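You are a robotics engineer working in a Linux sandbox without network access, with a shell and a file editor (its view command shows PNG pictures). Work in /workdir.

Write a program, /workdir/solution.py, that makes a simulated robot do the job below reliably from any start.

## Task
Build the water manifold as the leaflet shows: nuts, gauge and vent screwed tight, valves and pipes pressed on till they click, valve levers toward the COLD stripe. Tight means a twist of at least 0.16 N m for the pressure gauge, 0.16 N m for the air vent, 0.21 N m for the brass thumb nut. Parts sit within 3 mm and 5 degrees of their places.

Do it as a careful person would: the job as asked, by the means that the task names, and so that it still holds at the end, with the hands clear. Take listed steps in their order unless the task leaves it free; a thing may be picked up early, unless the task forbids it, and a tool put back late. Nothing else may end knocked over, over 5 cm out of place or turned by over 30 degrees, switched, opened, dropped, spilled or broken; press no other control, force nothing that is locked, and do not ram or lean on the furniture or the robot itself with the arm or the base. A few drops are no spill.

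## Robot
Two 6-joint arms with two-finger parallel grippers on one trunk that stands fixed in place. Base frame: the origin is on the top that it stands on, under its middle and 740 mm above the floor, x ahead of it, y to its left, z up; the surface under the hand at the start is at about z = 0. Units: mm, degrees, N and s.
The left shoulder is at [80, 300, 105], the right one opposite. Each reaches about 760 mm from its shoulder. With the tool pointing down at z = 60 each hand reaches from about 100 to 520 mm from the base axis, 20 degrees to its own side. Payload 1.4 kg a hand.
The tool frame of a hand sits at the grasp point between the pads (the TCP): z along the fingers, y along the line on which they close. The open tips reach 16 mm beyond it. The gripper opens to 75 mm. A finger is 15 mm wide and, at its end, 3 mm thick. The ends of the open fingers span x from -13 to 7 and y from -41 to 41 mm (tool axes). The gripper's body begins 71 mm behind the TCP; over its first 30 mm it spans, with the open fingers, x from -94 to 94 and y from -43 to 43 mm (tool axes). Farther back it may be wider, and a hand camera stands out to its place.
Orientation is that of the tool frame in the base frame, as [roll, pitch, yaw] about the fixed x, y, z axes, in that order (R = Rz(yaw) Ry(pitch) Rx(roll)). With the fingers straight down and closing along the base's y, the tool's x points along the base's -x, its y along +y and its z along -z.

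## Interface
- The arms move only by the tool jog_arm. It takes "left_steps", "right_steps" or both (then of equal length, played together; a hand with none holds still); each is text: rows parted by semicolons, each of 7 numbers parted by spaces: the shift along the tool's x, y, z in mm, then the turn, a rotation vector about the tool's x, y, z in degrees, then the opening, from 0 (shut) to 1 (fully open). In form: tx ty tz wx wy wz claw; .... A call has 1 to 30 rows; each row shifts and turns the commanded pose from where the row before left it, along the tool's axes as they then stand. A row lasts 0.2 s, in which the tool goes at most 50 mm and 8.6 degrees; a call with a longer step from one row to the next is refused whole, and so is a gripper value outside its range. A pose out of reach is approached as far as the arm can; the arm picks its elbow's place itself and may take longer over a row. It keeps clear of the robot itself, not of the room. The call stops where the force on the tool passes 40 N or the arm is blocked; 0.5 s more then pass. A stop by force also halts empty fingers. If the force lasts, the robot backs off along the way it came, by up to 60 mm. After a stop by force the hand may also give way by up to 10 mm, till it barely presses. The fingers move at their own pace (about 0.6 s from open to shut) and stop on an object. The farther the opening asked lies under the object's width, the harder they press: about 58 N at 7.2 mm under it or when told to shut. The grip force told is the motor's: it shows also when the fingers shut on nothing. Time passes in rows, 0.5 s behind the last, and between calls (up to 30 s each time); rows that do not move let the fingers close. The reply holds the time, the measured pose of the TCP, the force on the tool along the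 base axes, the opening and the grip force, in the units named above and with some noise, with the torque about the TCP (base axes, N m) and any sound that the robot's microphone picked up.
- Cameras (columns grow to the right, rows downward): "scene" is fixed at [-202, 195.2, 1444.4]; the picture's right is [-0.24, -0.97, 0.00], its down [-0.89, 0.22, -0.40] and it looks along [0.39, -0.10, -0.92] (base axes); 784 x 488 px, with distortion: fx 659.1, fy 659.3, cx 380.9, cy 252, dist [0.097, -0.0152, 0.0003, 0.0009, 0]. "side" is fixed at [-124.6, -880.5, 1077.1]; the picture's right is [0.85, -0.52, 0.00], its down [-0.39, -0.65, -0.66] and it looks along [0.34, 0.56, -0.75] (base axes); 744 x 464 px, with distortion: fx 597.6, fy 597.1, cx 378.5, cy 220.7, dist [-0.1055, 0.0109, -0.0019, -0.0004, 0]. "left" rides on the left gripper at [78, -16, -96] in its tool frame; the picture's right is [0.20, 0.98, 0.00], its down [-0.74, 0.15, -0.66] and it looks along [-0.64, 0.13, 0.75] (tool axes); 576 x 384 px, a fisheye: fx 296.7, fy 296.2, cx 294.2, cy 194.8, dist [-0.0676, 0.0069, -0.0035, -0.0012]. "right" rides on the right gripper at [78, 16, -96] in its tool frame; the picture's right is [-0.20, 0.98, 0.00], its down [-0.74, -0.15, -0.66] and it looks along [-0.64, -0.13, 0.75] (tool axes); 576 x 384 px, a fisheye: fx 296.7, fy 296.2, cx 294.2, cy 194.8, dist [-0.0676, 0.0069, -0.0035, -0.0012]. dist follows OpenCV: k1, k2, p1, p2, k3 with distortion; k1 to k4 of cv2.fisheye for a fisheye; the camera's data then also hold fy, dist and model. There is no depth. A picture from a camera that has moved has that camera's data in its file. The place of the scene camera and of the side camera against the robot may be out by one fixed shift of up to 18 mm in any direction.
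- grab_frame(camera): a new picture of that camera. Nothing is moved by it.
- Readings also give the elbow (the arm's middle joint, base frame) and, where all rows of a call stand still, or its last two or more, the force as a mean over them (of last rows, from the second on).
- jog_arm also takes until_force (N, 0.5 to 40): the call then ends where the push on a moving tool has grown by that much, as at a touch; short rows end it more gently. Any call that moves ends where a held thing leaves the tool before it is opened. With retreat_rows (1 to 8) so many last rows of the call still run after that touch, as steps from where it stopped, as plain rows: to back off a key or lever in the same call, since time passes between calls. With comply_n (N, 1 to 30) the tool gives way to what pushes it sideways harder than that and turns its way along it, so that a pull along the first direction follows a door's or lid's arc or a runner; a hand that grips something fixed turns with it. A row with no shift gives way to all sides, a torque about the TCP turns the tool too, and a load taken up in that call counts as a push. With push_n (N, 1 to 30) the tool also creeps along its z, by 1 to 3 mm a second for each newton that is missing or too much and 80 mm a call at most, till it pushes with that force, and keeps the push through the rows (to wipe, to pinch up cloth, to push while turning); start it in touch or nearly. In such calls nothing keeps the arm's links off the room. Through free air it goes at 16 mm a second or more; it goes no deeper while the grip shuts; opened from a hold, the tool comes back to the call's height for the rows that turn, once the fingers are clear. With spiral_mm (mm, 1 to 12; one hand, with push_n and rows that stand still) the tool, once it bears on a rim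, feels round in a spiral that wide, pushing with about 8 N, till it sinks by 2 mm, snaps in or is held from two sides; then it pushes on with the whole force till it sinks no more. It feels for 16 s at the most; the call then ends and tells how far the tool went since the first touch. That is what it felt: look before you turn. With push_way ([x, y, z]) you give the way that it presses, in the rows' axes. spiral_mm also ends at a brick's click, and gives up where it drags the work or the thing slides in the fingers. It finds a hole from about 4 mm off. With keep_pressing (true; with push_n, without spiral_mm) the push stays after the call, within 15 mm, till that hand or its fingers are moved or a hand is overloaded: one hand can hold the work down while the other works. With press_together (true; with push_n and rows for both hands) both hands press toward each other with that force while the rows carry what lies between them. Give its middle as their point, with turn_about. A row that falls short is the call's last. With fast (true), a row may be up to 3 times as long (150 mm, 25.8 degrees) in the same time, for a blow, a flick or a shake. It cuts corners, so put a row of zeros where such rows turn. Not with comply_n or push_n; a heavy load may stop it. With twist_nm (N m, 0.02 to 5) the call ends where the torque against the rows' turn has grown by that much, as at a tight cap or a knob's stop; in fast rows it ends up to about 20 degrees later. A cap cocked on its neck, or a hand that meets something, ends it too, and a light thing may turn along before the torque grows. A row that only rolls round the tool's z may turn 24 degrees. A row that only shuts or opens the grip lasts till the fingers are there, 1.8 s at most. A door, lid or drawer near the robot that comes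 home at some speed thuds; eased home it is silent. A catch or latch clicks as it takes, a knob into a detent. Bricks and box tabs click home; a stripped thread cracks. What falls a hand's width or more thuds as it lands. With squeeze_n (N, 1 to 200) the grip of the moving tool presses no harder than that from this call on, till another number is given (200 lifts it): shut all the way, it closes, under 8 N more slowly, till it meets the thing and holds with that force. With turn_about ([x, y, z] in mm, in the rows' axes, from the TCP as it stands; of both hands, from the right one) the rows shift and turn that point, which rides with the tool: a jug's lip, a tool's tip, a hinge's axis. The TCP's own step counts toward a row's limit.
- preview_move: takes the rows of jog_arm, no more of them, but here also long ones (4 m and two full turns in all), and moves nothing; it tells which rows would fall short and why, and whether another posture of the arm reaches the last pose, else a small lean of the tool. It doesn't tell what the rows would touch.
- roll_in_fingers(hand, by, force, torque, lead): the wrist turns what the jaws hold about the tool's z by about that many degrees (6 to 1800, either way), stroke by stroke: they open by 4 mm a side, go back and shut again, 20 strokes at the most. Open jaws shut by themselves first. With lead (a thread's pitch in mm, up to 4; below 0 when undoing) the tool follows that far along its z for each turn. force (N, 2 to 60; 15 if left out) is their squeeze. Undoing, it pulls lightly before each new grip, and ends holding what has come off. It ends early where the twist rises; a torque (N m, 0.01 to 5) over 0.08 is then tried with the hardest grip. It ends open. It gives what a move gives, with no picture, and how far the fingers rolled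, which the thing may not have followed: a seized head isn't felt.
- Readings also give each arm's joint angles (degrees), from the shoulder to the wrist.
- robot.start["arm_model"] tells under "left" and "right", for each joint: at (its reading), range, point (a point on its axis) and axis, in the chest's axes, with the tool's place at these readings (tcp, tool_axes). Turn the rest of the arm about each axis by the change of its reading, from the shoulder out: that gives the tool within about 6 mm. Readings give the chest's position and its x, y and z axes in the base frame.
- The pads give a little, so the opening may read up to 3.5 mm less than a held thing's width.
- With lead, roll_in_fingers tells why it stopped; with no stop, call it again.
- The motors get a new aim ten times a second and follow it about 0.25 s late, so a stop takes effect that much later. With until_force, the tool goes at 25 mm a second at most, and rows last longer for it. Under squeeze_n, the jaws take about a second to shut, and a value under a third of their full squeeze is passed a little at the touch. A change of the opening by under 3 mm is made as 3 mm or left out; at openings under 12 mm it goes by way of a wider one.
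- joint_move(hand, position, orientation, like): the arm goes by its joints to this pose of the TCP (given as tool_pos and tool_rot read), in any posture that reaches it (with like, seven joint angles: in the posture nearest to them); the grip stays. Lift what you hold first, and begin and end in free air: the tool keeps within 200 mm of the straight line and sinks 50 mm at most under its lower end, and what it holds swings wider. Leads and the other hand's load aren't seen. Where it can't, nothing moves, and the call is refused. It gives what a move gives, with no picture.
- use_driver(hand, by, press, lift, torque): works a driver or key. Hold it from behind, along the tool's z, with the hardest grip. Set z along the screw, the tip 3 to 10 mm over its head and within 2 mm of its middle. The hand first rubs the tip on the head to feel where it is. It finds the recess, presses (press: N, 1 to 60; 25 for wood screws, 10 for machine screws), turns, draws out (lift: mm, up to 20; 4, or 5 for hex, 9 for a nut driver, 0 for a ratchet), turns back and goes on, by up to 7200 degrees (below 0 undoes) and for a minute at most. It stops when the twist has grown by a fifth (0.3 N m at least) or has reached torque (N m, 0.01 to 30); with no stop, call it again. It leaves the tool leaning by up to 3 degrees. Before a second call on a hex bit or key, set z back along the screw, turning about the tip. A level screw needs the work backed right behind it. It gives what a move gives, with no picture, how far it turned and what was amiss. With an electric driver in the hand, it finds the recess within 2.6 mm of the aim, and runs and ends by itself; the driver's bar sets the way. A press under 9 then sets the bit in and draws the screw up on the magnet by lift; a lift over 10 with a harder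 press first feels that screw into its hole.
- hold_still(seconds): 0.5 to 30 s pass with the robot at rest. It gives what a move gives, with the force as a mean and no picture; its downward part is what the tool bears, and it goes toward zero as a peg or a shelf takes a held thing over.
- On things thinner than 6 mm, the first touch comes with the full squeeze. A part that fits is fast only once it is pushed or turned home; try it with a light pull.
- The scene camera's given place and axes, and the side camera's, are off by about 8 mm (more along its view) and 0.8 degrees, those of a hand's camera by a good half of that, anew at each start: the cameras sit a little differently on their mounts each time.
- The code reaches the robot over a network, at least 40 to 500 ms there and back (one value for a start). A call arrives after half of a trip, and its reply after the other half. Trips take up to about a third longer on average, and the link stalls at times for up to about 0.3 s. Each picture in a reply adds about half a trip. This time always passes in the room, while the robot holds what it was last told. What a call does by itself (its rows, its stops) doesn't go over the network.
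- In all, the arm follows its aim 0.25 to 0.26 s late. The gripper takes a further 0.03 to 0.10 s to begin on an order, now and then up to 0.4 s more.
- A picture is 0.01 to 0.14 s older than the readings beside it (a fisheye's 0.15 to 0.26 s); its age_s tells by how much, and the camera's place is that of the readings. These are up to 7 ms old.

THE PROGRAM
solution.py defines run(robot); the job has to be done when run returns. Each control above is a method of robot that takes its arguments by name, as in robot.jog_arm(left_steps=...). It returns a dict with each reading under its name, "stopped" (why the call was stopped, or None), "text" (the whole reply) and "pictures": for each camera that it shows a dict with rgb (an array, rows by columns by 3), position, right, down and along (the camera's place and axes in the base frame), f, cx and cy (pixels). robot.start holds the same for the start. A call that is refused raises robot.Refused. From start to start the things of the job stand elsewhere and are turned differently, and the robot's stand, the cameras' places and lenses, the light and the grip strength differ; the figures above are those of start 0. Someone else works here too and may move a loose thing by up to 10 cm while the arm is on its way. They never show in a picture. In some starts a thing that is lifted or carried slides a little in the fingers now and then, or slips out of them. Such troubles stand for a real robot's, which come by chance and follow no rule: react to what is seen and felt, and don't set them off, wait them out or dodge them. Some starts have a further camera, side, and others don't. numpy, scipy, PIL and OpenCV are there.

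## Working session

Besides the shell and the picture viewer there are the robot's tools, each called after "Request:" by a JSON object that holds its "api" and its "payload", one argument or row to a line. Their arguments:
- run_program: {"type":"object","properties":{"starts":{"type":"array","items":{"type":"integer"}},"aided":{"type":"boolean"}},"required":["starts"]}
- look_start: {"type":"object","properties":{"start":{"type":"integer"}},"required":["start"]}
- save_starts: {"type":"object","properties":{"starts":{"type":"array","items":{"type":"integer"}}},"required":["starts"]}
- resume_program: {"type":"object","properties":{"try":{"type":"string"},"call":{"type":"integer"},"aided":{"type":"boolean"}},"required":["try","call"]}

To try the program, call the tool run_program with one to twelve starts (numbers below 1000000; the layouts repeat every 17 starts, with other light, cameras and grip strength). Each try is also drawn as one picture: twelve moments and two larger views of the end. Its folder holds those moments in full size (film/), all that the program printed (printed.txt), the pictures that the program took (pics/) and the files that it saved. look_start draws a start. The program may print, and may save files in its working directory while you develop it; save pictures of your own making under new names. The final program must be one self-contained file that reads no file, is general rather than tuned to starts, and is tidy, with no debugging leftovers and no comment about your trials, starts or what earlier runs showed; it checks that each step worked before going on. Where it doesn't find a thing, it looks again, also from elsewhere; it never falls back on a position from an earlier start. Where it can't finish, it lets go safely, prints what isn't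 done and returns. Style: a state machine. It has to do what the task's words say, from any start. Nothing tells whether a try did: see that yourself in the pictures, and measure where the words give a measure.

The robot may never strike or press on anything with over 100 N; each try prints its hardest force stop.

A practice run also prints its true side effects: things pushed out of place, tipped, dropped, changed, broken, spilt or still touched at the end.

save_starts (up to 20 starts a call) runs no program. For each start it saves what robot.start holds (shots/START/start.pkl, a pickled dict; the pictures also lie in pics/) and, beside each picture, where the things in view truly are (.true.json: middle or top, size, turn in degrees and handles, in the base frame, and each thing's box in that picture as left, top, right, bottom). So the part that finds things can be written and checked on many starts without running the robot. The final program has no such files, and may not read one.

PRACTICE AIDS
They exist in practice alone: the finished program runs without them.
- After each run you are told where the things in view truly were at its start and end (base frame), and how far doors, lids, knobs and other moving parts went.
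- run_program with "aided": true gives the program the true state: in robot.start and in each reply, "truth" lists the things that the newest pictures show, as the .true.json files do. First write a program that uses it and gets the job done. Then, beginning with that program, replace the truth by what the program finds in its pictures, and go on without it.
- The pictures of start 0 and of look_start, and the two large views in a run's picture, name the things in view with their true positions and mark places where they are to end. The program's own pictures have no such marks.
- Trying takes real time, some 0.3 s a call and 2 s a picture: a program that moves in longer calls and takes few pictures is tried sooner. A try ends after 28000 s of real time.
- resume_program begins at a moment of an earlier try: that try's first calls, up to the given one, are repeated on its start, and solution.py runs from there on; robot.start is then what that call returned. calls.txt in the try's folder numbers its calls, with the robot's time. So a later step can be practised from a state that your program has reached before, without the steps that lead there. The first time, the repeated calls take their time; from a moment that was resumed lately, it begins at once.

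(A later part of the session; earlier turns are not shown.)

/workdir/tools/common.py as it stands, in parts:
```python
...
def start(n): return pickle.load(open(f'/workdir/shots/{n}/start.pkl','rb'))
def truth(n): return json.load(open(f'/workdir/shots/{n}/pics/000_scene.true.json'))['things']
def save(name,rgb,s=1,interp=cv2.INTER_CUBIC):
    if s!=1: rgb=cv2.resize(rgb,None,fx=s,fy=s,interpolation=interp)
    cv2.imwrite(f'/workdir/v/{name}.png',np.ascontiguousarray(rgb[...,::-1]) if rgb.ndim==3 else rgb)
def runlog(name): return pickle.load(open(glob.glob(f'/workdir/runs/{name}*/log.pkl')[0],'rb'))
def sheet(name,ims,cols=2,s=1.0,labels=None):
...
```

Request:
{"api": "run_program", "payload": {
  "starts": [17,18,19,20,21,22,23,24,25,26,27,28],
  "aided": true
}}

```text
start 17: the program ran to its end; ended at 52 s after 49 calls; force stops 0; side effects: none; picture: runs/005_start17/film.png
truly, at the start (base frame, mm): manifold backplate middle [319.0, 36.0, 34.0], turned -92.0 degrees; red banded manifold bar middle [351.0, 292.0, 27.0], turned 1.0 degrees; blue banded manifold bar middle [465.0, 353.0, 27.0], turned -3.0 degrees; clamp bar middle [350.0, 573.0, 10.0], turned -142.0 degrees; clamp bar middle [462.0, 120.0, 6.0], turned -22.0 degrees; brass thumb nut middle [609.0, 419.0, 7.0], turned -86.0 degrees; brass thumb nut middle [497.0, 91.0, 7.0], turned 31.0 degrees; pressure gauge middle [318.0, -234.0, 18.0], turned -51.0 degrees; air vent middle [337.0, -370.0, 15.0], turned 118.0 degrees; red shutoff valve middle [484.0, 1.0, 11.0], turned 99.0 degrees; red shutoff valve middle [498.0, -78.0, 11.0], turned 36.0 degrees; red shutoff valve middle [543.0, -433.0, 11.0], turned 8.0 degrees; blue shutoff valve middle [246.0, -237.0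, 11.0], turned 174.0 degrees; blue shutoff valve middle [137.0, -49.0, 11.0], turned -108.0 degrees; blue shutoff valve middle [254.0, -477.0, 11.0], turned 13.0 degrees; red pipe tail middle [439.0, -195.0, 48.0], turned -90.0 degrees
truly, at the end (base frame, mm): manifold backplate middle [319.0, 36.0, 34.0], turned -92.0 degrees; red banded manifold bar middle [351.0, 292.0, 27.0], turned 1.0 degrees; blue banded manifold bar middle [465.0, 353.0, 27.0], turned -3.0 degrees; clamp bar middle [350.0, 573.0, 10.0], turned -142.0 degrees; clamp bar middle [462.0, 120.0, 6.0], turned -22.0 degrees; brass thumb nut middle [609.0, 419.0, 7.0], turned -86.0 degrees; brass thumb nut middle [497.0, 91.0, 7.0], turned 31.0 degrees; pressure gauge middle [318.0, -234.0, 18.0], turned -51.0 degrees; air vent middle [337.0, -370.0, 15.0], turned 118.0 degrees; red shutoff valve middle [484.0, 1.0, 11.0], turned 99.0 degrees; red shutoff valve middle [498.0, -78.0, 11.0], turned 36.0 degrees; red shutoff valve middle [543.0, -433.0, 11.0], turned 8.0 degrees; blue shutoff valve middle [246.0, -237.0, 11.0], turned 174.0 degrees; blue shutoff valve middle [137.0, -49.0, 11.0], turned -108.0 degrees; blue shutoff valve middle [254.0, -477.0, 11.0], turned 13.0 degrees; red pipe tail middle [439.0, -195.0, 48.0], turned -90.0 degrees
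t0 1798449020.1452768
t1 1798449233.923157 213.77788090705872 25

start 18: the program ran to its end; ended at 51 s after 51 calls; force stops 0; side effects: none; picture: runs/005_start18/film.png
truly, at the start (base frame, mm): manifold backplate middle [301.0, 95.0, 34.0], turned -89.0 degrees; red banded manifold bar middle [435.0, 344.0, 27.0], turned -1.0 degrees; blue banded manifold bar middle [462.0, 414.0, 27.0], turned 0.0 degrees; clamp bar middle [422.0, 560.0, 17.0], turned 136.0 degrees; clamp bar middle [481.0, 234.0, 6.0], turned 163.0 degrees; brass thumb nut middle [301.0, 599.0, 7.0], turned -146.0 degrees; brass thumb nut middle [653.0, 512.0, 7.0], turned 95.0 degrees; pressure gauge middle [191.0, -301.0, 18.0], turned 116.0 degrees; air vent middle [485.0, -205.0, 23.0], turned 152.0 degrees; red shutoff valve middle [205.0, -146.0, 11.0], turned -115.0 degrees; red shutoff valve middle [138.0, 111.0, 11.0], turned 69.0 degrees; red shutoff valve middle [578.0, -236.0, 11.0], turned -101.0 degrees; blue shutoff valve middle [471.0, 63.0, 11.0], turned -53.0 degrees; blue shutoff valve middle [478.0, -73.0, 11.0], turned -90.0 degrees; blue shutoff valve middle [504.0, -4.0, 11.0], turned 95.0 degrees; red pipe tail middle [439.0, -145.0, 48.0], turned -90.0 degrees
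truly, at the end (base frame, mm): manifold backplate middle [301.0, 95.0, 34.0], turned -89.0 degrees; red banded manifold bar middle [435.0, 344.0, 27.0], turned -1.0 degrees; blue banded manifold bar middle [462.0, 414.0, 27.0], turned 0.0 degrees; clamp bar middle [422.0, 560.0, 17.0], turned 136.0 degrees; clamp bar middle [481.0, 234.0, 6.0], turned 163.0 degrees; brass thumb nut middle [301.0, 599.0, 7.0], turned -146.0 degrees; brass thumb nut middle [653.0, 512.0, 7.0], turned 95.0 degrees; pressure gauge middle [191.0, -301.0, 18.0], turned 116.0 degrees; air vent middle [485.0, -205.0, 23.0], turned 152.0 degrees; red shutoff valve middle [205.0, -146.0, 11.0], turned -115.0 degrees; red shutoff valve middle [138.0, 111.0, 11.0], turned 69.0 degrees; red shutoff valve middle [578.0, -236.0, 11.0], turned -101.0 degrees; blue shutoff valve middle [471.0, 63.0, 11.0], turned -53.0 degrees; blue shutoff valve middle [478.0, -73.0, 11.0], turned -90.0 degrees; blue shutoff valve middle [504.0, -4.0, 11.0], turned 95.0 degrees; red pipe tail middle [439.0, -145.0, 48.0], turned -90.0 degrees
t0 1798449026.0095136
t1 1798449238.3363786 212.32686567306519 26

start 19: the program ran to its end; ended at 59 s after 51 calls; force stops 0; side effects: none; picture: runs/005_start19/film.png
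truly, at the start (base frame, mm): manifold backplate middle [325.0, 50.0, 34.0], turned -90.0 degrees; red banded manifold bar middle [423.0, 296.0, 27.0], turned 0.0 degrees; blue banded manifold bar middle [445.0, 362.0, 27.0], turned -3.0 degrees; clamp bar middle [289.0, 609.0, 18.0], turned 88.0 degrees; clamp bar middle [173.0, 212.0, 6.0], turned -37.0 degrees; brass thumb nut middle [265.0, 616.0, 7.0], turned -153.0 degrees; brass thumb nut middle [466.0, 453.0, 7.0], turned -94.0 degrees; pressure gauge middle [260.0, -171.0, 18.0], turned -128.0 degrees; air vent middle [511.0, -207.0, 17.0], turned -11.0 degrees; red shutoff valve middle [131.0, 41.0, 11.0], turned -1.0 degrees; red shutoff valve middle [453.0, 73.0, 11.0], turned -141.0 degrees; red shutoff valve middle [306.0, -302.0, 11.0], turned 119.0 degrees; blue shutoff valve middle [505.0, -90.0, 11.0], turned -131.0 degrees; blue shutoff valve middle [331.0, -448.0, 11.0], turned 23.0 degrees; blue shutoff valve middle [152.0, -291.0, 11.0], turned 126.0 degrees; red pipe tail middle [439.0, -195.0, 48.0], turned -90.0 degrees
truly, at the end (base frame, mm): manifold backplate middle [325.0, 50.0, 34.0], turned -90.0 degrees; red banded manifold bar middle [423.0, 296.0, 27.0], turned 0.0 degrees; blue banded manifold bar middle [445.0, 362.0, 27.0], turned -3.0 degrees; clamp bar middle [289.0, 609.0, 18.0], turned 88.0 degrees; clamp bar middle [173.0, 212.0, 6.0], turned -37.0 degrees; brass thumb nut middle [265.0, 616.0, 7.0], turned -153.0 degrees; brass thumb nut middle [466.0, 453.0, 7.0], turned -94.0 degrees; pressure gauge middle [260.0, -171.0, 18.0], turned -128.0 degrees; air vent middle [511.0, -207.0, 17.0], turned -11.0 degrees; red shutoff valve middle [131.0, 41.0, 11.0],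 turned -1.0 degrees; red shutoff valve middle [453.0, 73.0, 11.0], turned -141.0 degrees; red shutoff valve middle [306.0, -302.0, 11.0], turned 119.0 degrees; blue shutoff valve middle [505.0, -90.0, 11.0], turned -131.0 degrees; blue shutoff valve middle [331.0, -448.0, 11.0], turned 23.0 degrees; blue shutoff valve middle [152.0, -291.0, 11.0], turned 126.0 degrees; red pipe tail middle [439.0, -195.0, 48.0], turned -90.0 degrees
t0 1798449063.9569027
t1 1798449289.2435384 225.28663635253906 26

start 20: the program ran to its end; ended at 37 s after 45 calls; force stops 0; side effects: none; picture: runs/005_start20/film.png
truly, at the start (base frame, mm): manifold backplate middle [320.0, -328.0, 34.0], turned 179.0 degrees; red banded manifold bar middle [196.0, -129.0, 27.0], turned 167.0 degrees; blue banded manifold bar middle [311.0, -22.0, 27.0], turned 6.0 degrees; clamp bar middle [402.0, 208.0, 16.0], turned -102.0 degrees; clamp bar middle [519.0, 133.0, 6.0], turned 157.0 degrees; brass thumb nut middle [218.0, 91.0, 7.0], turned -115.0 degrees; brass thumb nut middle [367.0, 225.0, 7.0], turned 18.0 degrees; pressure gauge middle [462.0, -632.0, 26.0], turned -174.0 degrees; air vent middle [371.0, -466.0, 15.0], turned -74.0 degrees; red shutoff valve middle [415.0, -813.0, 11.0], turned 123.0 degrees; red shutoff valve middle [215.0, -478.0, 11.0], turned -24.0 degrees; red shutoff valve middle [560.0, -777.0, 11.0], turned -41.0 degrees; blue shutoff valve middle [188.0, -772.0, 11.0], turned -172.0 degrees; blue shutoff valve middle [173.0, -648.0, 11.0], turned -114.0 degrees; blue shutoff valve middle [601.0, -537.0, 11.0], turned 84.0 degrees; red pipe tail middle [418.0, -543.0, 48.0], turned -91.0 degrees
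truly, at the end (base frame, mm): manifold backplate middle [320.0, -328.0, 34.0], turned 179.0 degrees; red banded manifold bar middle [196.0, -129.0, 27.0], turned 167.0 degrees; blue banded manifold bar middle [311.0, -22.0, 27.0], turned 6.0 degrees; clamp bar middle [402.0, 208.0, 16.0], turned -102.0 degrees; clamp bar middle [519.0, 133.0, 6.0], turned 157.0 degrees; brass thumb nut middle [218.0, 91.0, 7.0], turned -115.0 degrees; pressure gauge middle [462.0, -632.0, 26.0], turned -174.0 degrees; air vent middle [371.0, -466.0, 15.0], turned -74.0 degrees; red shutoff valve middle [415.0, -813.0, 11.0], turned 123.0 degrees; red shutoff valve middle [215.0, -478.0, 11.0], turned -24.0 degrees; red shutoff valve middle [560.0, -777.0, 11.0], turned -41.0 degrees; blue shutoff valve middle [188.0, -772.0, 11.0], turned -172.0 degrees; blue shutoff valve middle [173.0, -648.0, 11.0], turned -114.0 degrees; blue shutoff valve middle [601.0, -537.0, 11.0], turned 84.0 degrees; red pipe tail middle [418.0, -543.0, 48.0], turned -91.0 degrees; red pipe tail middle [417.0, -598.0, 48.0], turned -91.0 degrees
t0 1798449104.6378808
t1 1798449265.450607 160.8127269744873 23

start 21: the program ran to its end; ended at 47 s after 51 calls; force stops 0; side effects: none; picture: runs/005_start21/film.png
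truly, at the start (base frame, mm): manifold backplate middle [330.0, 104.0, 34.0], turned -89.0 degrees; red banded manifold bar middle [338.0, 350.0, 27.0], turned -9.0 degrees; blue banded manifold bar middle [580.0, 478.0, 27.0], turned 20.0 degrees; clamp bar middle [159.0, 475.0, 6.0], turned -155.0 degrees; clamp bar middle [293.0, 613.0, 6.0], turned -70.0 degrees; brass thumb nut middle [526.0, 241.0, 7.0], turned 172.0 degrees; brass thumb nut middle [470.0, 249.0, 7.0], turned -98.0 degrees; pressure gauge middle [164.0, -387.0, 18.0], turned -160.0 degrees; air vent middle [393.0, -399.0, 15.0], turned 96.0 degrees; red shutoff valve middle [518.0, 149.0, 11.0], turned -33.0 degrees; red shutoff valve middle [104.0, 37.0, 11.0], turned 101.0 degrees; red shutoff valve middle [512.0, 48.0, 11.0], turned 33.0 degrees; blue shutoff valve middle [225.0, -147.0, 11.0], turned 99.0 degrees; blue shutoff valve middle [143.0, -199.0, 11.0], turned 117.0 degrees; blue shutoff valve middle [170.0, -275.0, 11.0], turned 62.0 degrees; red pipe tail middle [439.0, -145.0, 48.0], turned -90.0 degrees
truly, at the end (base frame, mm): manifold backplate middle [330.0, 104.0, 34.0], turned -89.0 degrees; red banded manifold bar middle [338.0, 350.0, 27.0], turned -9.0 degrees; blue banded manifold bar middle [580.0, 478.0, 27.0], turned 20.0 degrees; clamp bar middle [159.0, 475.0, 6.0], turned -155.0 degrees; clamp bar middle [293.0, 613.0, 6.0], turned -70.0 degrees; brass thumb nut middle [526.0, 241.0, 7.0], turned 172.0 degrees; brass thumb nut middle [470.0, 249.0, 7.0], turned -98.0 degrees; pressure gauge middle [164.0, -387.0, 18.0], turned -160.0 degrees; air vent middle [393.0, -399.0, 15.0], turned 96.0 degrees; red shutoff valve middle [518.0, 149.0, 11.0],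 turned -33.0 degrees; red shutoff valve middle [104.0, 37.0, 11.0], turned 101.0 degrees; red shutoff valve middle [512.0, 48.0, 11.0], turned 33.0 degrees; blue shutoff valve middle [225.0, -147.0, 11.0], turned 99.0 degrees; blue shutoff valve middle [143.0, -199.0, 11.0], turned 117.0 degrees; blue shutoff valve middle [170.0, -275.0, 11.0], turned 62.0 degrees; red pipe tail middle [439.0, -145.0, 48.0], turned -90.0 degrees
t0 1798449063.8089468
t1 1798449259.6989224 195.88997650146484 26

start 22: the program ran to its end; ended at 47 s after 49 calls; force stops 0; side effects: none; picture: runs/005_start22/film.png
truly, at the start (base frame, mm): manifold backplate middle [380.0, 117.0, 34.0], turned -66.0 degrees; red banded manifold bar middle [357.0, 349.0, 27.0], turned -1.0 degrees; blue banded manifold bar middle [399.0, 405.0, 27.0], turned 0.0 degrees; clamp bar middle [547.0, 468.0, 6.0], turned -65.0 degrees; clamp bar middle [102.0, 528.0, 6.0], turned -178.0 degrees; brass thumb nut middle [393.0, 588.0, 7.0], turned 146.0 degrees; brass thumb nut middle [209.0, 298.0, 7.0], turned -93.0 degrees; pressure gauge middle [552.0, -159.0, 18.0], turned -39.0 degrees; air vent middle [513.0, -289.0, 15.0], turned 38.0 degrees; red shutoff valve middle [629.0, -230.0, 11.0], turned -20.0 degrees; red shutoff valve middle [396.0, -402.0, 11.0], turned 81.0 degrees; red shutoff valve middle [312.0, -396.0, 11.0], turned 36.0 degrees; blue shutoff valve middle [319.0, -116.0, 11.0], turned -122.0 degrees; blue shutoff valve middle [285.0, -294.0, 11.0], turned -120.0 degrees; blue shutoff valve middle [282.0, -195.0, 11.0], turned 136.0 degrees; red pipe tail middle [439.0, -145.0, 48.0], turned -90.0 degrees
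truly, at the end (base frame, mm): manifold backplate middle [380.0, 117.0, 34.0], turned -66.0 degrees; red banded manifold bar middle [357.0, 349.0, 27.0], turned -1.0 degrees; blue banded manifold bar middle [399.0, 405.0, 27.0], turned 0.0 degrees; clamp bar middle [547.0, 468.0, 6.0], turned -65.0 degrees; clamp bar middle [102.0, 528.0, 6.0], turned -178.0 degrees; brass thumb nut middle [393.0, 588.0, 7.0], turned 146.0 degrees; brass thumb nut middle [209.0, 298.0, 7.0], turned -93.0 degrees; pressure gauge middle [552.0, -159.0, 18.0], turned -39.0 degrees; air vent middle [513.0, -289.0, 15.0], turned 38.0 degrees; red shutoff valve middle [629.0, -230.0, 11.0], turned -20.0 degrees; red shutoff valve middle [396.0, -402.0, 11.0], turned 81.0 degrees; red shutoff valve middle [312.0, -396.0, 11.0], turned 36.0 degrees; blue shutoff valve middle [319.0, -116.0, 11.0], turned -122.0 degrees; blue shutoff valve middle [285.0, -294.0, 11.0], turned -120.0 degrees; blue shutoff valve middle [282.0, -195.0, 11.0], turned 136.0 degrees; red pipe tail middle [439.0, -145.0, 48.0], turned -90.0 degrees
t0 1798449109.0039668
t1 1798449297.363543 188.35957717895508 25

start 23: the program ran to its end; ended at 49 s after 51 calls; force stops 0; side effects: none; picture: runs/005_start23/film.png
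truly, at the start (base frame, mm): manifold backplate middle [325.0, 100.0, 34.0], turned -90.0 degrees; red banded manifold bar middle [448.0, 356.0, 27.0], turned 0.0 degrees; blue banded manifold bar middle [396.0, 412.0, 27.0], turned 1.0 degrees; clamp bar middle [464.0, 471.0, 6.0], turned 92.0 degrees; clamp bar middle [311.0, 577.0, 19.0], turned 175.0 degrees; brass thumb nut middle [626.0, 410.0, 7.0], turned 73.0 degrees; brass thumb nut middle [381.0, 610.0, 7.0], turned -17.0 degrees; pressure gauge middle [529.0, -200.0, 18.0], turned -145.0 degrees; air vent middle [478.0, -272.0, 23.0], turned -164.0 degrees; red shutoff valve middle [607.0, -270.0, 11.0], turned 157.0 degrees; red shutoff valve middle [283.0, -231.0, 11.0], turned -149.0 degrees; red shutoff valve middle [168.0, 128.0, 11.0], turned 70.0 degrees; blue shutoff valve middle [543.0, -277.0, 11.0], turned -12.0 degrees; blue shutoff valve middle [472.0, -76.0, 11.0], turned -82.0 degrees; blue shutoff valve middle [158.0, -118.0, 11.0], turned 86.0 degrees; red pipe tail middle [439.0, -145.0, 48.0], turned -90.0 degrees
truly, at the end (base frame, mm): manifold backplate middle [325.0, 100.0, 34.0], turned -90.0 degrees; red banded manifold bar middle [448.0, 356.0, 27.0], turned 0.0 degrees; blue banded manifold bar middle [396.0, 412.0, 27.0], turned 1.0 degrees; clamp bar middle [464.0, 471.0, 6.0], turned 92.0 degrees; clamp bar middle [311.0, 577.0, 19.0], turned 175.0 degrees; brass thumb nut middle [626.0, 410.0, 7.0], turned 73.0 degrees; brass thumb nut middle [381.0, 610.0, 7.0], turned -17.0 degrees; pressure gauge middle [529.0, -200.0, 18.0], turned -145.0 degrees; air vent middle [478.0, -272.0, 23.0], turned -164.0 degrees; red shutoff valve middle [607.0, -270.0, 11.0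], turned 157.0 degrees; red shutoff valve middle [283.0, -231.0, 11.0], turned -149.0 degrees; red shutoff valve middle [168.0, 128.0, 11.0], turned 70.0 degrees; blue shutoff valve middle [543.0, -277.0, 11.0], turned -12.0 degrees; blue shutoff valve middle [472.0, -76.0, 11.0], turned -82.0 degrees; blue shutoff valve middle [158.0, -118.0, 11.0], turned 86.0 degrees; red pipe tail middle [439.0, -145.0, 48.0], turned -90.0 degrees
t0 1798449064.2746873
t1 1798449263.367939 199.093252658844 26

start 24: the program ran to its end; ended at 39 s after 51 calls; force stops 0; side effects: none; picture: runs/005_start24/film.png
truly, at the start (base frame, mm): manifold backplate middle [335.0, -190.0, 34.0], turned -177.0 degrees; red banded manifold bar middle [261.0, 136.0, 27.0], turned 176.0 degrees; blue banded manifold bar middle [358.0, 209.0, 27.0], turned 1.0 degrees; clamp bar middle [399.0, 390.0, 6.0], turned 89.0 degrees; clamp bar middle [214.0, 274.0, 15.0], turned 67.0 degrees; brass thumb nut middle [429.0, 310.0, 7.0], turned 66.0 degrees; brass thumb nut middle [227.0, 50.0, 7.0], turned 173.0 degrees; pressure gauge middle [532.0, -364.0, 18.0], turned 24.0 degrees; air vent middle [473.0, -629.0, 15.0], turned -41.0 degrees; red shutoff valve middle [396.0, -676.0, 11.0], turned -172.0 degrees; red shutoff valve middle [656.0, -555.0, 11.0], turned 127.0 degrees; red shutoff valve middle [281.0, -579.0, 11.0], turned -176.0 degrees; blue shutoff valve middle [203.0, -34.0, 11.0], turned -142.0 degrees; blue shutoff valve middle [206.0, -432.0, 11.0], turned -19.0 degrees; blue shutoff valve middle [609.0, -365.0, 11.0], turned 48.0 degrees; red pipe tail middle [419.0, -355.0, 48.0], turned -87.0 degrees
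truly, at the end (base frame, mm): manifold backplate middle [335.0, -190.0, 34.0], turned -177.0 degrees; red banded manifold bar middle [261.0, 136.0, 27.0], turned 176.0 degrees; blue banded manifold bar middle [358.0, 209.0, 27.0], turned 1.0 degrees; clamp bar middle [399.0, 390.0, 6.0], turned 89.0 degrees; clamp bar middle [214.0, 274.0, 15.0], turned 67.0 degrees; brass thumb nut middle [429.0, 310.0, 7.0], turned 66.0 degrees; brass thumb nut middle [227.0, 50.0, 7.0], turned 173.0 degrees; pressure gauge middle [532.0, -364.0, 18.0], turned 24.0 degrees; air vent middle [473.0, -629.0, 15.0], turned -41.0 degrees; red shutoff valve middle [396.0, -676.0, 11.0], turned -172.0 degrees; red shutoff valve middle [656.0, -555.0, 11.0], turned 127.0 degrees; red shutoff valve middle [281.0, -579.0, 11.0], turned -176.0 degrees; blue shutoff valve middle [203.0, -34.0, 11.0], turned -142.0 degrees; blue shutoff valve middle [206.0, -432.0, 11.0], turned -19.0 degrees; blue shutoff valve middle [609.0, -365.0, 11.0], turned 48.0 degrees; red pipe tail middle [419.0, -355.0, 48.0], turned -87.0 degrees
t0 1798449110.0956526
t1 1798449282.4741845 172.37853264808655 26

start 25: the program ran to its end; ended at 42 s after 45 calls; force stops 0; side effects: none; picture: runs/005_start25/film.png
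truly, at the start (base frame, mm): manifold backplate middle [165.0, 30.0, 34.0], turned 92.0 degrees; red banded manifold bar middle [293.0, 245.0, 27.0], turned 175.0 degrees; blue banded manifold bar middle [399.0, 305.0, 27.0], turned 0.0 degrees; clamp bar middle [397.0, 497.0, 6.0], turned -92.0 degrees; clamp bar middle [451.0, 410.0, 11.0], turned 176.0 degrees; brass thumb nut middle [119.0, 397.0, 7.0], turned 58.0 degrees; brass thumb nut middle [481.0, 404.0, 7.0], turned -69.0 degrees; pressure gauge middle [544.0, -365.0, 18.0], turned 145.0 degrees; air vent middle [335.0, -427.0, 15.0], turned -39.0 degrees; red shutoff valve middle [295.0, -227.0, 11.0], turned 33.0 degrees; red shutoff valve middle [230.0, -424.0, 11.0], turned -119.0 degrees; red shutoff valve middle [207.0, -333.0, 11.0], turned 127.0 degrees; blue shutoff valve middle [584.0, -244.0, 11.0], turned 117.0 degrees; blue shutoff valve middle [393.0, -124.0, 11.0], turned 69.0 degrees; blue shutoff valve middle [632.0, -347.0, 11.0], turned 14.0 degrees; red pipe tail middle [439.0, -245.0, 48.0], turned -90.0 degrees
truly, at the end (base frame, mm): manifold backplate middle [165.0, 30.0, 34.0], turned 92.0 degrees; red banded manifold bar middle [293.0, 245.0, 27.0], turned 175.0 degrees; blue banded manifold bar middle [399.0, 305.0, 27.0], turned 0.0 degrees; clamp bar middle [397.0, 497.0, 6.0], turned -92.0 degrees; clamp bar middle [451.0, 410.0, 11.0], turned 176.0 degrees; brass thumb nut middle [119.0, 397.0, 7.0], turned 58.0 degrees; brass thumb nut middle [481.0, 404.0, 7.0], turned -69.0 degrees; pressure gauge middle [544.0, -365.0, 18.0], turned 145.0 degrees; air vent middle [335.0, -427.0, 15.0], turned -39.0 degrees; red shutoff valve middle [295.0, -227.0, 11.0],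 turned 33.0 degrees; red shutoff valve middle [230.0, -424.0, 11.0], turned -119.0 degrees; red shutoff valve middle [207.0, -333.0, 11.0], turned 127.0 degrees; blue shutoff valve middle [584.0, -244.0, 11.0], turned 117.0 degrees; blue shutoff valve middle [393.0, -124.0, 11.0], turned 69.0 degrees; blue shutoff valve middle [632.0, -347.0, 11.0], turned 14.0 degrees; red pipe tail middle [439.0, -245.0, 48.0], turned -90.0 degrees
t0 1798449110.7176683
t1 1798449283.1434684 172.4258008003235 23

start 26: the program ran to its end; ended at 33 s after 49 calls; force stops 0; side effects: none; picture: runs/005_start26/film.png
truly, at the start (base frame, mm): manifold backplate middle [272.0, 107.0, 34.0], turned 88.0 degrees; red banded manifold bar middle [165.0, 604.0, 27.0], turned 178.0 degrees; blue banded manifold bar middle [291.0, 347.0, 27.0], turned 8.0 degrees; clamp bar middle [296.0, 495.0, 22.0], turned -106.0 degrees; clamp bar middle [475.0, 528.0, 11.0], turned 90.0 degrees; brass thumb nut middle [439.0, 561.0, 7.0], turned 39.0 degrees; brass thumb nut middle [393.0, 416.0, 7.0], turned -86.0 degrees; pressure gauge middle [634.0, -102.0, 18.0], turned 161.0 degrees; air vent middle [105.0, -173.0, 15.0], turned -162.0 degrees; red shutoff valve middle [575.0, -217.0, 11.0], turned 64.0 degrees; red shutoff valve middle [166.0, -186.0, 11.0], turned -109.0 degrees; red shutoff valve middle [407.0, 156.0, 11.0], turned -160.0 degrees; blue shutoff valve middle [425.0, 1.0, 11.0], turned 176.0 degrees; blue shutoff valve middle [445.0, -75.0, 11.0], turned -70.0 degrees; blue shutoff valve middle [192.0, -285.0, 11.0], turned -105.0 degrees; red pipe tail middle [439.0, -145.0, 48.0], turned -90.0 degrees
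truly, at the end (base frame, mm): manifold backplate middle [272.0, 107.0, 34.0], turned 88.0 degrees; red banded manifold bar middle [165.0, 604.0, 27.0], turned 178.0 degrees; blue banded manifold bar middle [291.0, 347.0, 27.0], turned 8.0 degrees; clamp bar middle [296.0, 495.0, 22.0], turned -106.0 degrees; clamp bar middle [475.0, 528.0, 11.0], turned 90.0 degrees; brass thumb nut middle [439.0, 561.0, 7.0], turned 39.0 degrees; brass thumb nut middle [393.0, 416.0, 7.0], turned -86.0 degrees; pressure gauge middle [634.0, -102.0, 18.0], turned 161.0 degrees; air vent middle [105.0, -173.0, 15.0], turned -162.0 degrees; red shutoff valve middle [575.0, -217.0, 11.0], turned 64.0 degrees; red shutoff valve middle [166.0, -186.0, 11.0], turned -109.0 degrees; red shutoff valve middle [407.0, 156.0, 11.0], turned -160.0 degrees; blue shutoff valve middle [425.0, 1.0, 11.0], turned 176.0 degrees; blue shutoff valve middle [445.0, -75.0, 11.0], turned -70.0 degrees; blue shutoff valve middle [192.0, -285.0, 11.0], turned -105.0 degrees; red pipe tail middle [439.0, -145.0, 48.0], turned -90.0 degrees
t0 1798449060.683106
t1 1798449218.7053547 158.02224946022034 25

start 27: the program ran to its end; ended at 69 s after 51 calls; force stops 0; side effects: none; picture: runs/005_start27/film.png
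truly, at the start (base frame, mm): manifold backplate middle [278.0, 193.0, 34.0], turned 111.0 degrees; red banded manifold bar middle [463.0, 449.0, 27.0], turned 0.0 degrees; blue banded manifold bar middle [348.0, 515.0, 27.0], turned -3.0 degrees; clamp bar middle [500.0, 625.0, 6.0], turned 91.0 degrees; clamp bar middle [208.0, 704.0, 15.0], turned -103.0 degrees; brass thumb nut middle [236.0, 730.0, 7.0], turned 124.0 degrees; brass thumb nut middle [476.0, 365.0, 7.0], turned -15.0 degrees; pressure gauge middle [561.0, -106.0, 18.0], turned 44.0 degrees; air vent middle [472.0, 62.0, 15.0], turned -63.0 degrees; red shutoff valve middle [481.0, 195.0, 11.0], turned 5.0 degrees; red shutoff valve middle [296.0, -83.0, 11.0], turned -146.0 degrees; red shutoff valve middle [536.0, -180.0, 11.0], turned 161.0 degrees; blue shutoff valve middle [301.0, -313.0, 11.0], turned 101.0 degrees; blue shutoff valve middle [55.0, -144.0, 11.0], turned -49.0 degrees; blue shutoff valve middle [217.0, -254.0, 11.0], turned -7.0 degrees; red pipe tail middle [439.0, -45.0, 48.0], turned -90.0 degrees
truly, at the end (base frame, mm): manifold backplate middle [278.0, 193.0, 34.0], turned 111.0 degrees; red banded manifold bar middle [463.0, 449.0, 27.0], turned 0.0 degrees; blue banded manifold bar middle [348.0, 515.0, 27.0], turned -3.0 degrees; clamp bar middle [500.0, 625.0, 6.0], turned 91.0 degrees; clamp bar middle [208.0, 704.0, 15.0], turned -103.0 degrees; brass thumb nut middle [236.0, 730.0, 7.0], turned 124.0 degrees; brass thumb nut middle [476.0, 365.0, 7.0], turned -15.0 degrees; pressure gauge middle [561.0, -106.0, 18.0], turned 44.0 degrees; air vent middle [472.0, 62.0, 15.0], turned -63.0 degrees; red shutoff valve middle [481.0, 195.0, 11.0], turned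 5.0 degrees; red shutoff valve middle [296.0, -83.0, 11.0], turned -146.0 degrees; red shutoff valve middle [536.0, -180.0, 11.0], turned 161.0 degrees; blue shutoff valve middle [301.0, -313.0, 11.0], turned 101.0 degrees; blue shutoff valve middle [55.0, -144.0, 11.0], turned -49.0 degrees; blue shutoff valve middle [217.0, -254.0, 11.0], turned -7.0 degrees; red pipe tail middle [439.0, -45.0, 48.0], turned -90.0 degrees
t0 1798449023.262254
t1 1798449284.3830442 261.1207911968231 26

start 28: the program ran to its end; ended at 61 s after 51 calls; force stops 0; side effects: none; picture: runs/005_start28/film.png
truly, at the start (base frame, mm): manifold backplate middle [353.0, 177.0, 34.0], turned -16.0 degrees; red banded manifold bar middle [454.0, 351.0, 27.0], turned 2.0 degrees; blue banded manifold bar middle [448.0, 415.0, 27.0], turned 3.0 degrees; clamp bar middle [292.0, 579.0, 6.0], turned 108.0 degrees; clamp bar middle [580.0, 515.0, 6.0], turned -26.0 degrees; brass thumb nut middle [616.0, 480.0, 7.0], turned -6.0 degrees; brass thumb nut middle [465.0, 548.0, 7.0], turned -178.0 degrees; pressure gauge middle [496.0, -66.0, 18.0], turned -90.0 degrees; air vent middle [510.0, -232.0, 16.0], turned 78.0 degrees; red shutoff valve middle [173.0, -141.0, 11.0], turned 93.0 degrees; red shutoff valve middle [538.0, -317.0, 11.0], turned 130.0 degrees; red shutoff valve middle [250.0, -223.0, 11.0], turned 64.0 degrees; blue shutoff valve middle [269.0, -35.0, 11.0], turned 57.0 degrees; blue shutoff valve middle [389.0, -52.0, 11.0], turned -112.0 degrees; blue shutoff valve middle [267.0, -146.0, 11.0], turned 147.0 degrees; red pipe tail middle [439.0, -145.0, 48.0], turned -90.0 degrees
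truly, at the end (base frame, mm): manifold backplate middle [353.0, 177.0, 34.0], turned -16.0 degrees; red banded manifold bar middle [454.0, 351.0, 27.0], turned 2.0 degrees; blue banded manifold bar middle [448.0, 415.0, 27.0], turned 3.0 degrees; clamp bar middle [292.0, 579.0, 6.0], turned 108.0 degrees; clamp bar middle [580.0, 515.0, 6.0], turned -26.0 degrees; brass thumb nut middle [616.0, 480.0, 7.0], turned -6.0 degrees; brass thumb nut middle [465.0, 548.0, 7.0], turned -178.0 degrees; pressure gauge middle [496.0, -66.0, 18.0], turned -90.0 degrees; air vent middle [510.0, -232.0, 16.0], turned 78.0 degrees; red shutoff valve middle [173.0, -141.0, 11.0], turned 93.0 degrees; red shutoff valve middle [538.0, -317.0, 11.0], turned 130.0 degrees; red shutoff valve middle [250.0, -223.0, 11.0], turned 64.0 degrees; blue shutoff valve middle [269.0, -35.0, 11.0], turned 57.0 degrees; blue shutoff valve middle [389.0, -52.0, 11.0], turned -112.0 degrees; blue shutoff valve middle [267.0, -146.0, 11.0], turned 147.0 degrees; red pipe tail middle [439.0, -145.0, 48.0], turned -90.0 degrees
t0 1798449022.3827426
t1 1798449260.045593 237.66285109519958 26
```

```bash
cd /workdir
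cd tools; python3 -c "
from common import *
L=runlog('004')
def crop(k,x0,y0,x1,y1): return L[k]['pic']['rgb'][y0:y1,x0:x1]
g=lambda a:(255*(a/255.)**.55).astype(np.uint8)
sheet('a',[g(crop(7,190,110,430,210)),g(crop(8,180,100,420,200)),g(crop(4,370,190,576,290)),g(crop(6,180,10,420,110)),g(crop(17,400,130,576,280)),g(crop(13,0,110,170,300))[:150]],2,3.3)
for k in (0,1): print(L[k]['r']['left_joint angles'])
"
```

```text
[-29.1, -1.8, 0.0, 114.5, 67.3, 55.6, 90.1]
[-15.9, 7.7, 0.0, 105.8, 73.7, 65.5, -106.7]
```

View /workdir/v/a.png

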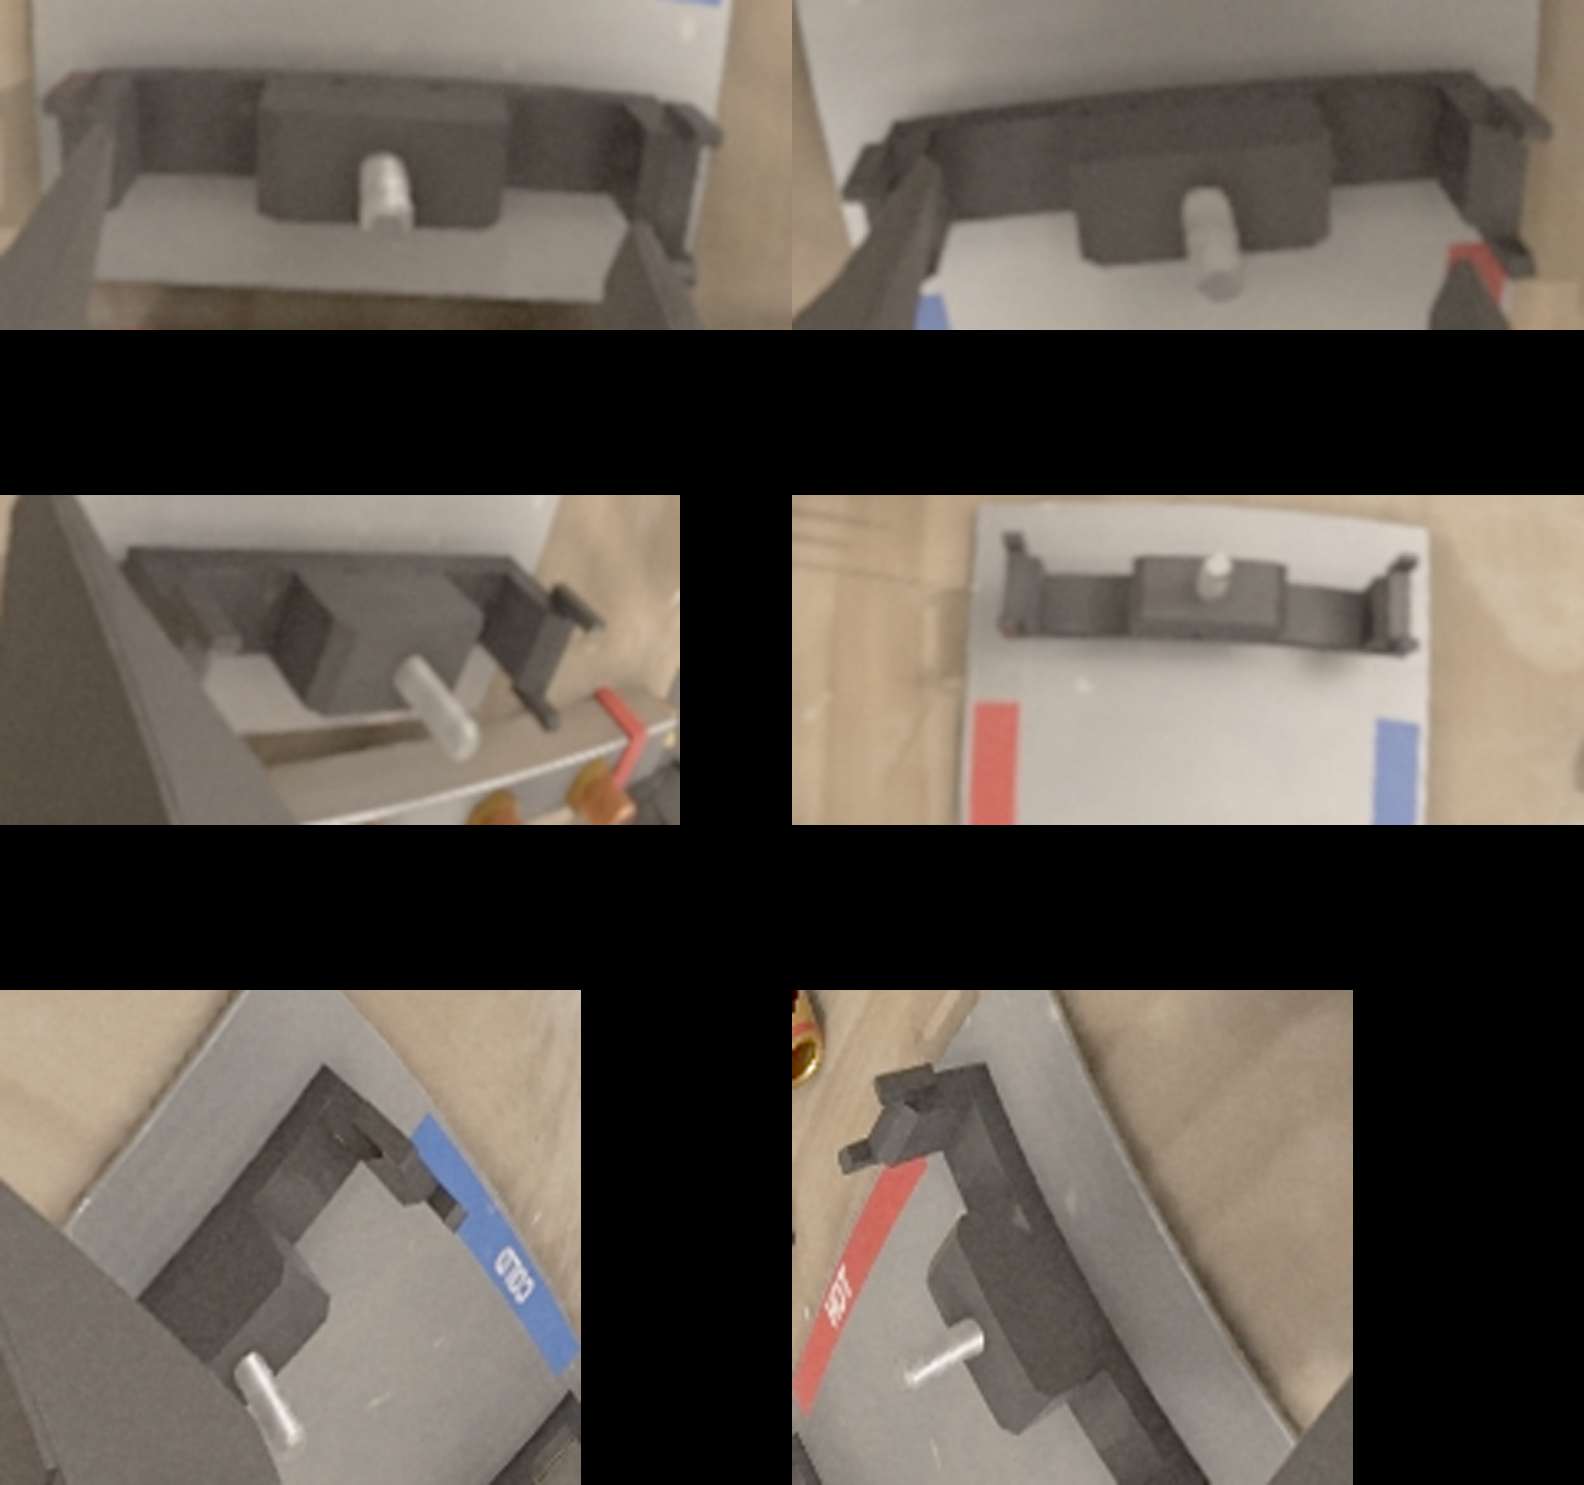

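```bash
cd /workdir/tools; python3 -c "
from common import *
ims=[];labs=[]
for s in range(17,29):
    L=runlog('005_start%d'%s); out=[]
    for cam in ('left','right','scene'):
        H=np.zeros((200,200)); W=[]
        for e in L:
            if e['cam']!=cam: continue
            im=cv2.GaussianBlur(e['pic']['rgb'].astype(np.float32),(0,0),.8); ok=im.max(2)>25
            l=np.log(im+4); u=l[...,0]-l[...,1]; v=l[...,2]-l[...,1]
            H+=np.histogram2d(v[ok],u[ok],200,[[-2,1.5],[-1.5,2]])[0]
            w=ok&(u>.08)&(u<.4)&(v<-.18)&(v>-.65)
            W.append([np.median(u[w]),np.median(v[w]),np.median(l[...,1][w]),w.mean()])
        W=np.array(W); out.append('%s %s sd %s'%(cam[0],W.mean(0)[:3],W.std(0)[:3]))
        if cam!='scene' and s<23: ims.append(cv2.applyColorMap(np.clip(np.log1p(H)*25,0,255).astype(np.uint8),cv2.COLORMAP_TURBO)[...,::-1]); labs.append('%d %s'%(s,cam))
    print(s,' | '.join(out))
sheet('a',ims,4,1.6,labs)
ims=[]
for s in range(17,29):
    L=runlog('005_start%d'%s); ims+=[[e for e in L if e['cam']=='scene'][0]['pic']['rgb']]
sheet('b',ims,3,.66,range(17,29))
"
```

```text
17 l [ 0.17 -0.24  4.53] sd [0.   0.01 0.09] | r [ 0.15 -0.25  4.65] sd [0.   0.01 0.07] | s [ 0.14 -0.21  4.76] sd [0. 0. 0.]
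18 l [ 0.13 -0.21  4.64] sd [0.   0.   0.07] | r [ 0.11 -0.2   4.71] sd [0.   0.   0.12] | s [ 0.11 -0.2   4.71] sd [0. 0. 0.]
19 l [ 0.15 -0.26  4.72] sd [0.   0.01 0.06] | r [ 0.13 -0.24  4.75] sd [0.   0.01 0.04] | s [ 0.14 -0.25  4.88] sd [0. 0. 0.]
20 l [ 0.12 -0.22  4.54] sd [0.   0.   0.07] | r [ 0.09 -0.2   4.53] sd [0.   0.   0.09] | s [ 0.12 -0.21  4.84] sd [0. 0. 0.]
21 l [ 0.12 -0.24  4.73] sd [0.   0.   0.07] | r [ 0.16 -0.27  4.66] sd [0.01 0.01 0.07] | s [ 0.12 -0.24  4.92] sd [0. 0. 0.]
22 l [ 0.17 -0.25  4.79] sd [0.01 0.01 0.07] | r [ 0.18 -0.25  4.65] sd [0.01 0.01 0.06] | s [ 0.19 -0.25  4.89] sd [0. 0. 0.]
23 l [ 0.15 -0.26  4.68] sd [0.   0.01 0.07] | r [ 0.11 -0.26  4.65] sd [0.01 0.01 0.06] | s [ 0.12 -0.23  4.77] sd [0. 0. 0.]
24 l [ 0.18 -0.27  4.81] sd [0.01 0.01 0.12] | r [ 0.21 -0.29  4.79] sd [0.   0.01 0.1 ] | s [ 0.18 -0.28  4.93] sd [0. 0. 0.]
25 l [ 0.17 -0.29  4.91] sd [0.01 0.01 0.14] | r [ 0.17 -0.27  4.89] sd [0.   0.01 0.03] | s [ 0.19 -0.3   5.04] sd [0. 0. 0.]
26 l [ 0.16 -0.27  4.91] sd [0.   0.01 0.07] | r [ 0.17 -0.26  4.76] sd [0.   0.01 0.1 ] | s [ 0.17 -0.29  4.9 ] sd [0. 0. 0.]
27 l [ 0.1  -0.2   4.53] sd [0.   0.   0.07] | r [ 0.11 -0.2   4.67] sd [0.01 0.   0.07] | s [ 0.14 -0.19  4.88] sd [0. 0. 0.]
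28 l [ 0.18 -0.3   4.85] sd [0.01 0.01 0.1 ] | r [ 0.11 -0.28  4.79] sd [0.   0.01 0.06] | s [ 0.14 -0.29  4.98] sd [0. 0. 0.]
```

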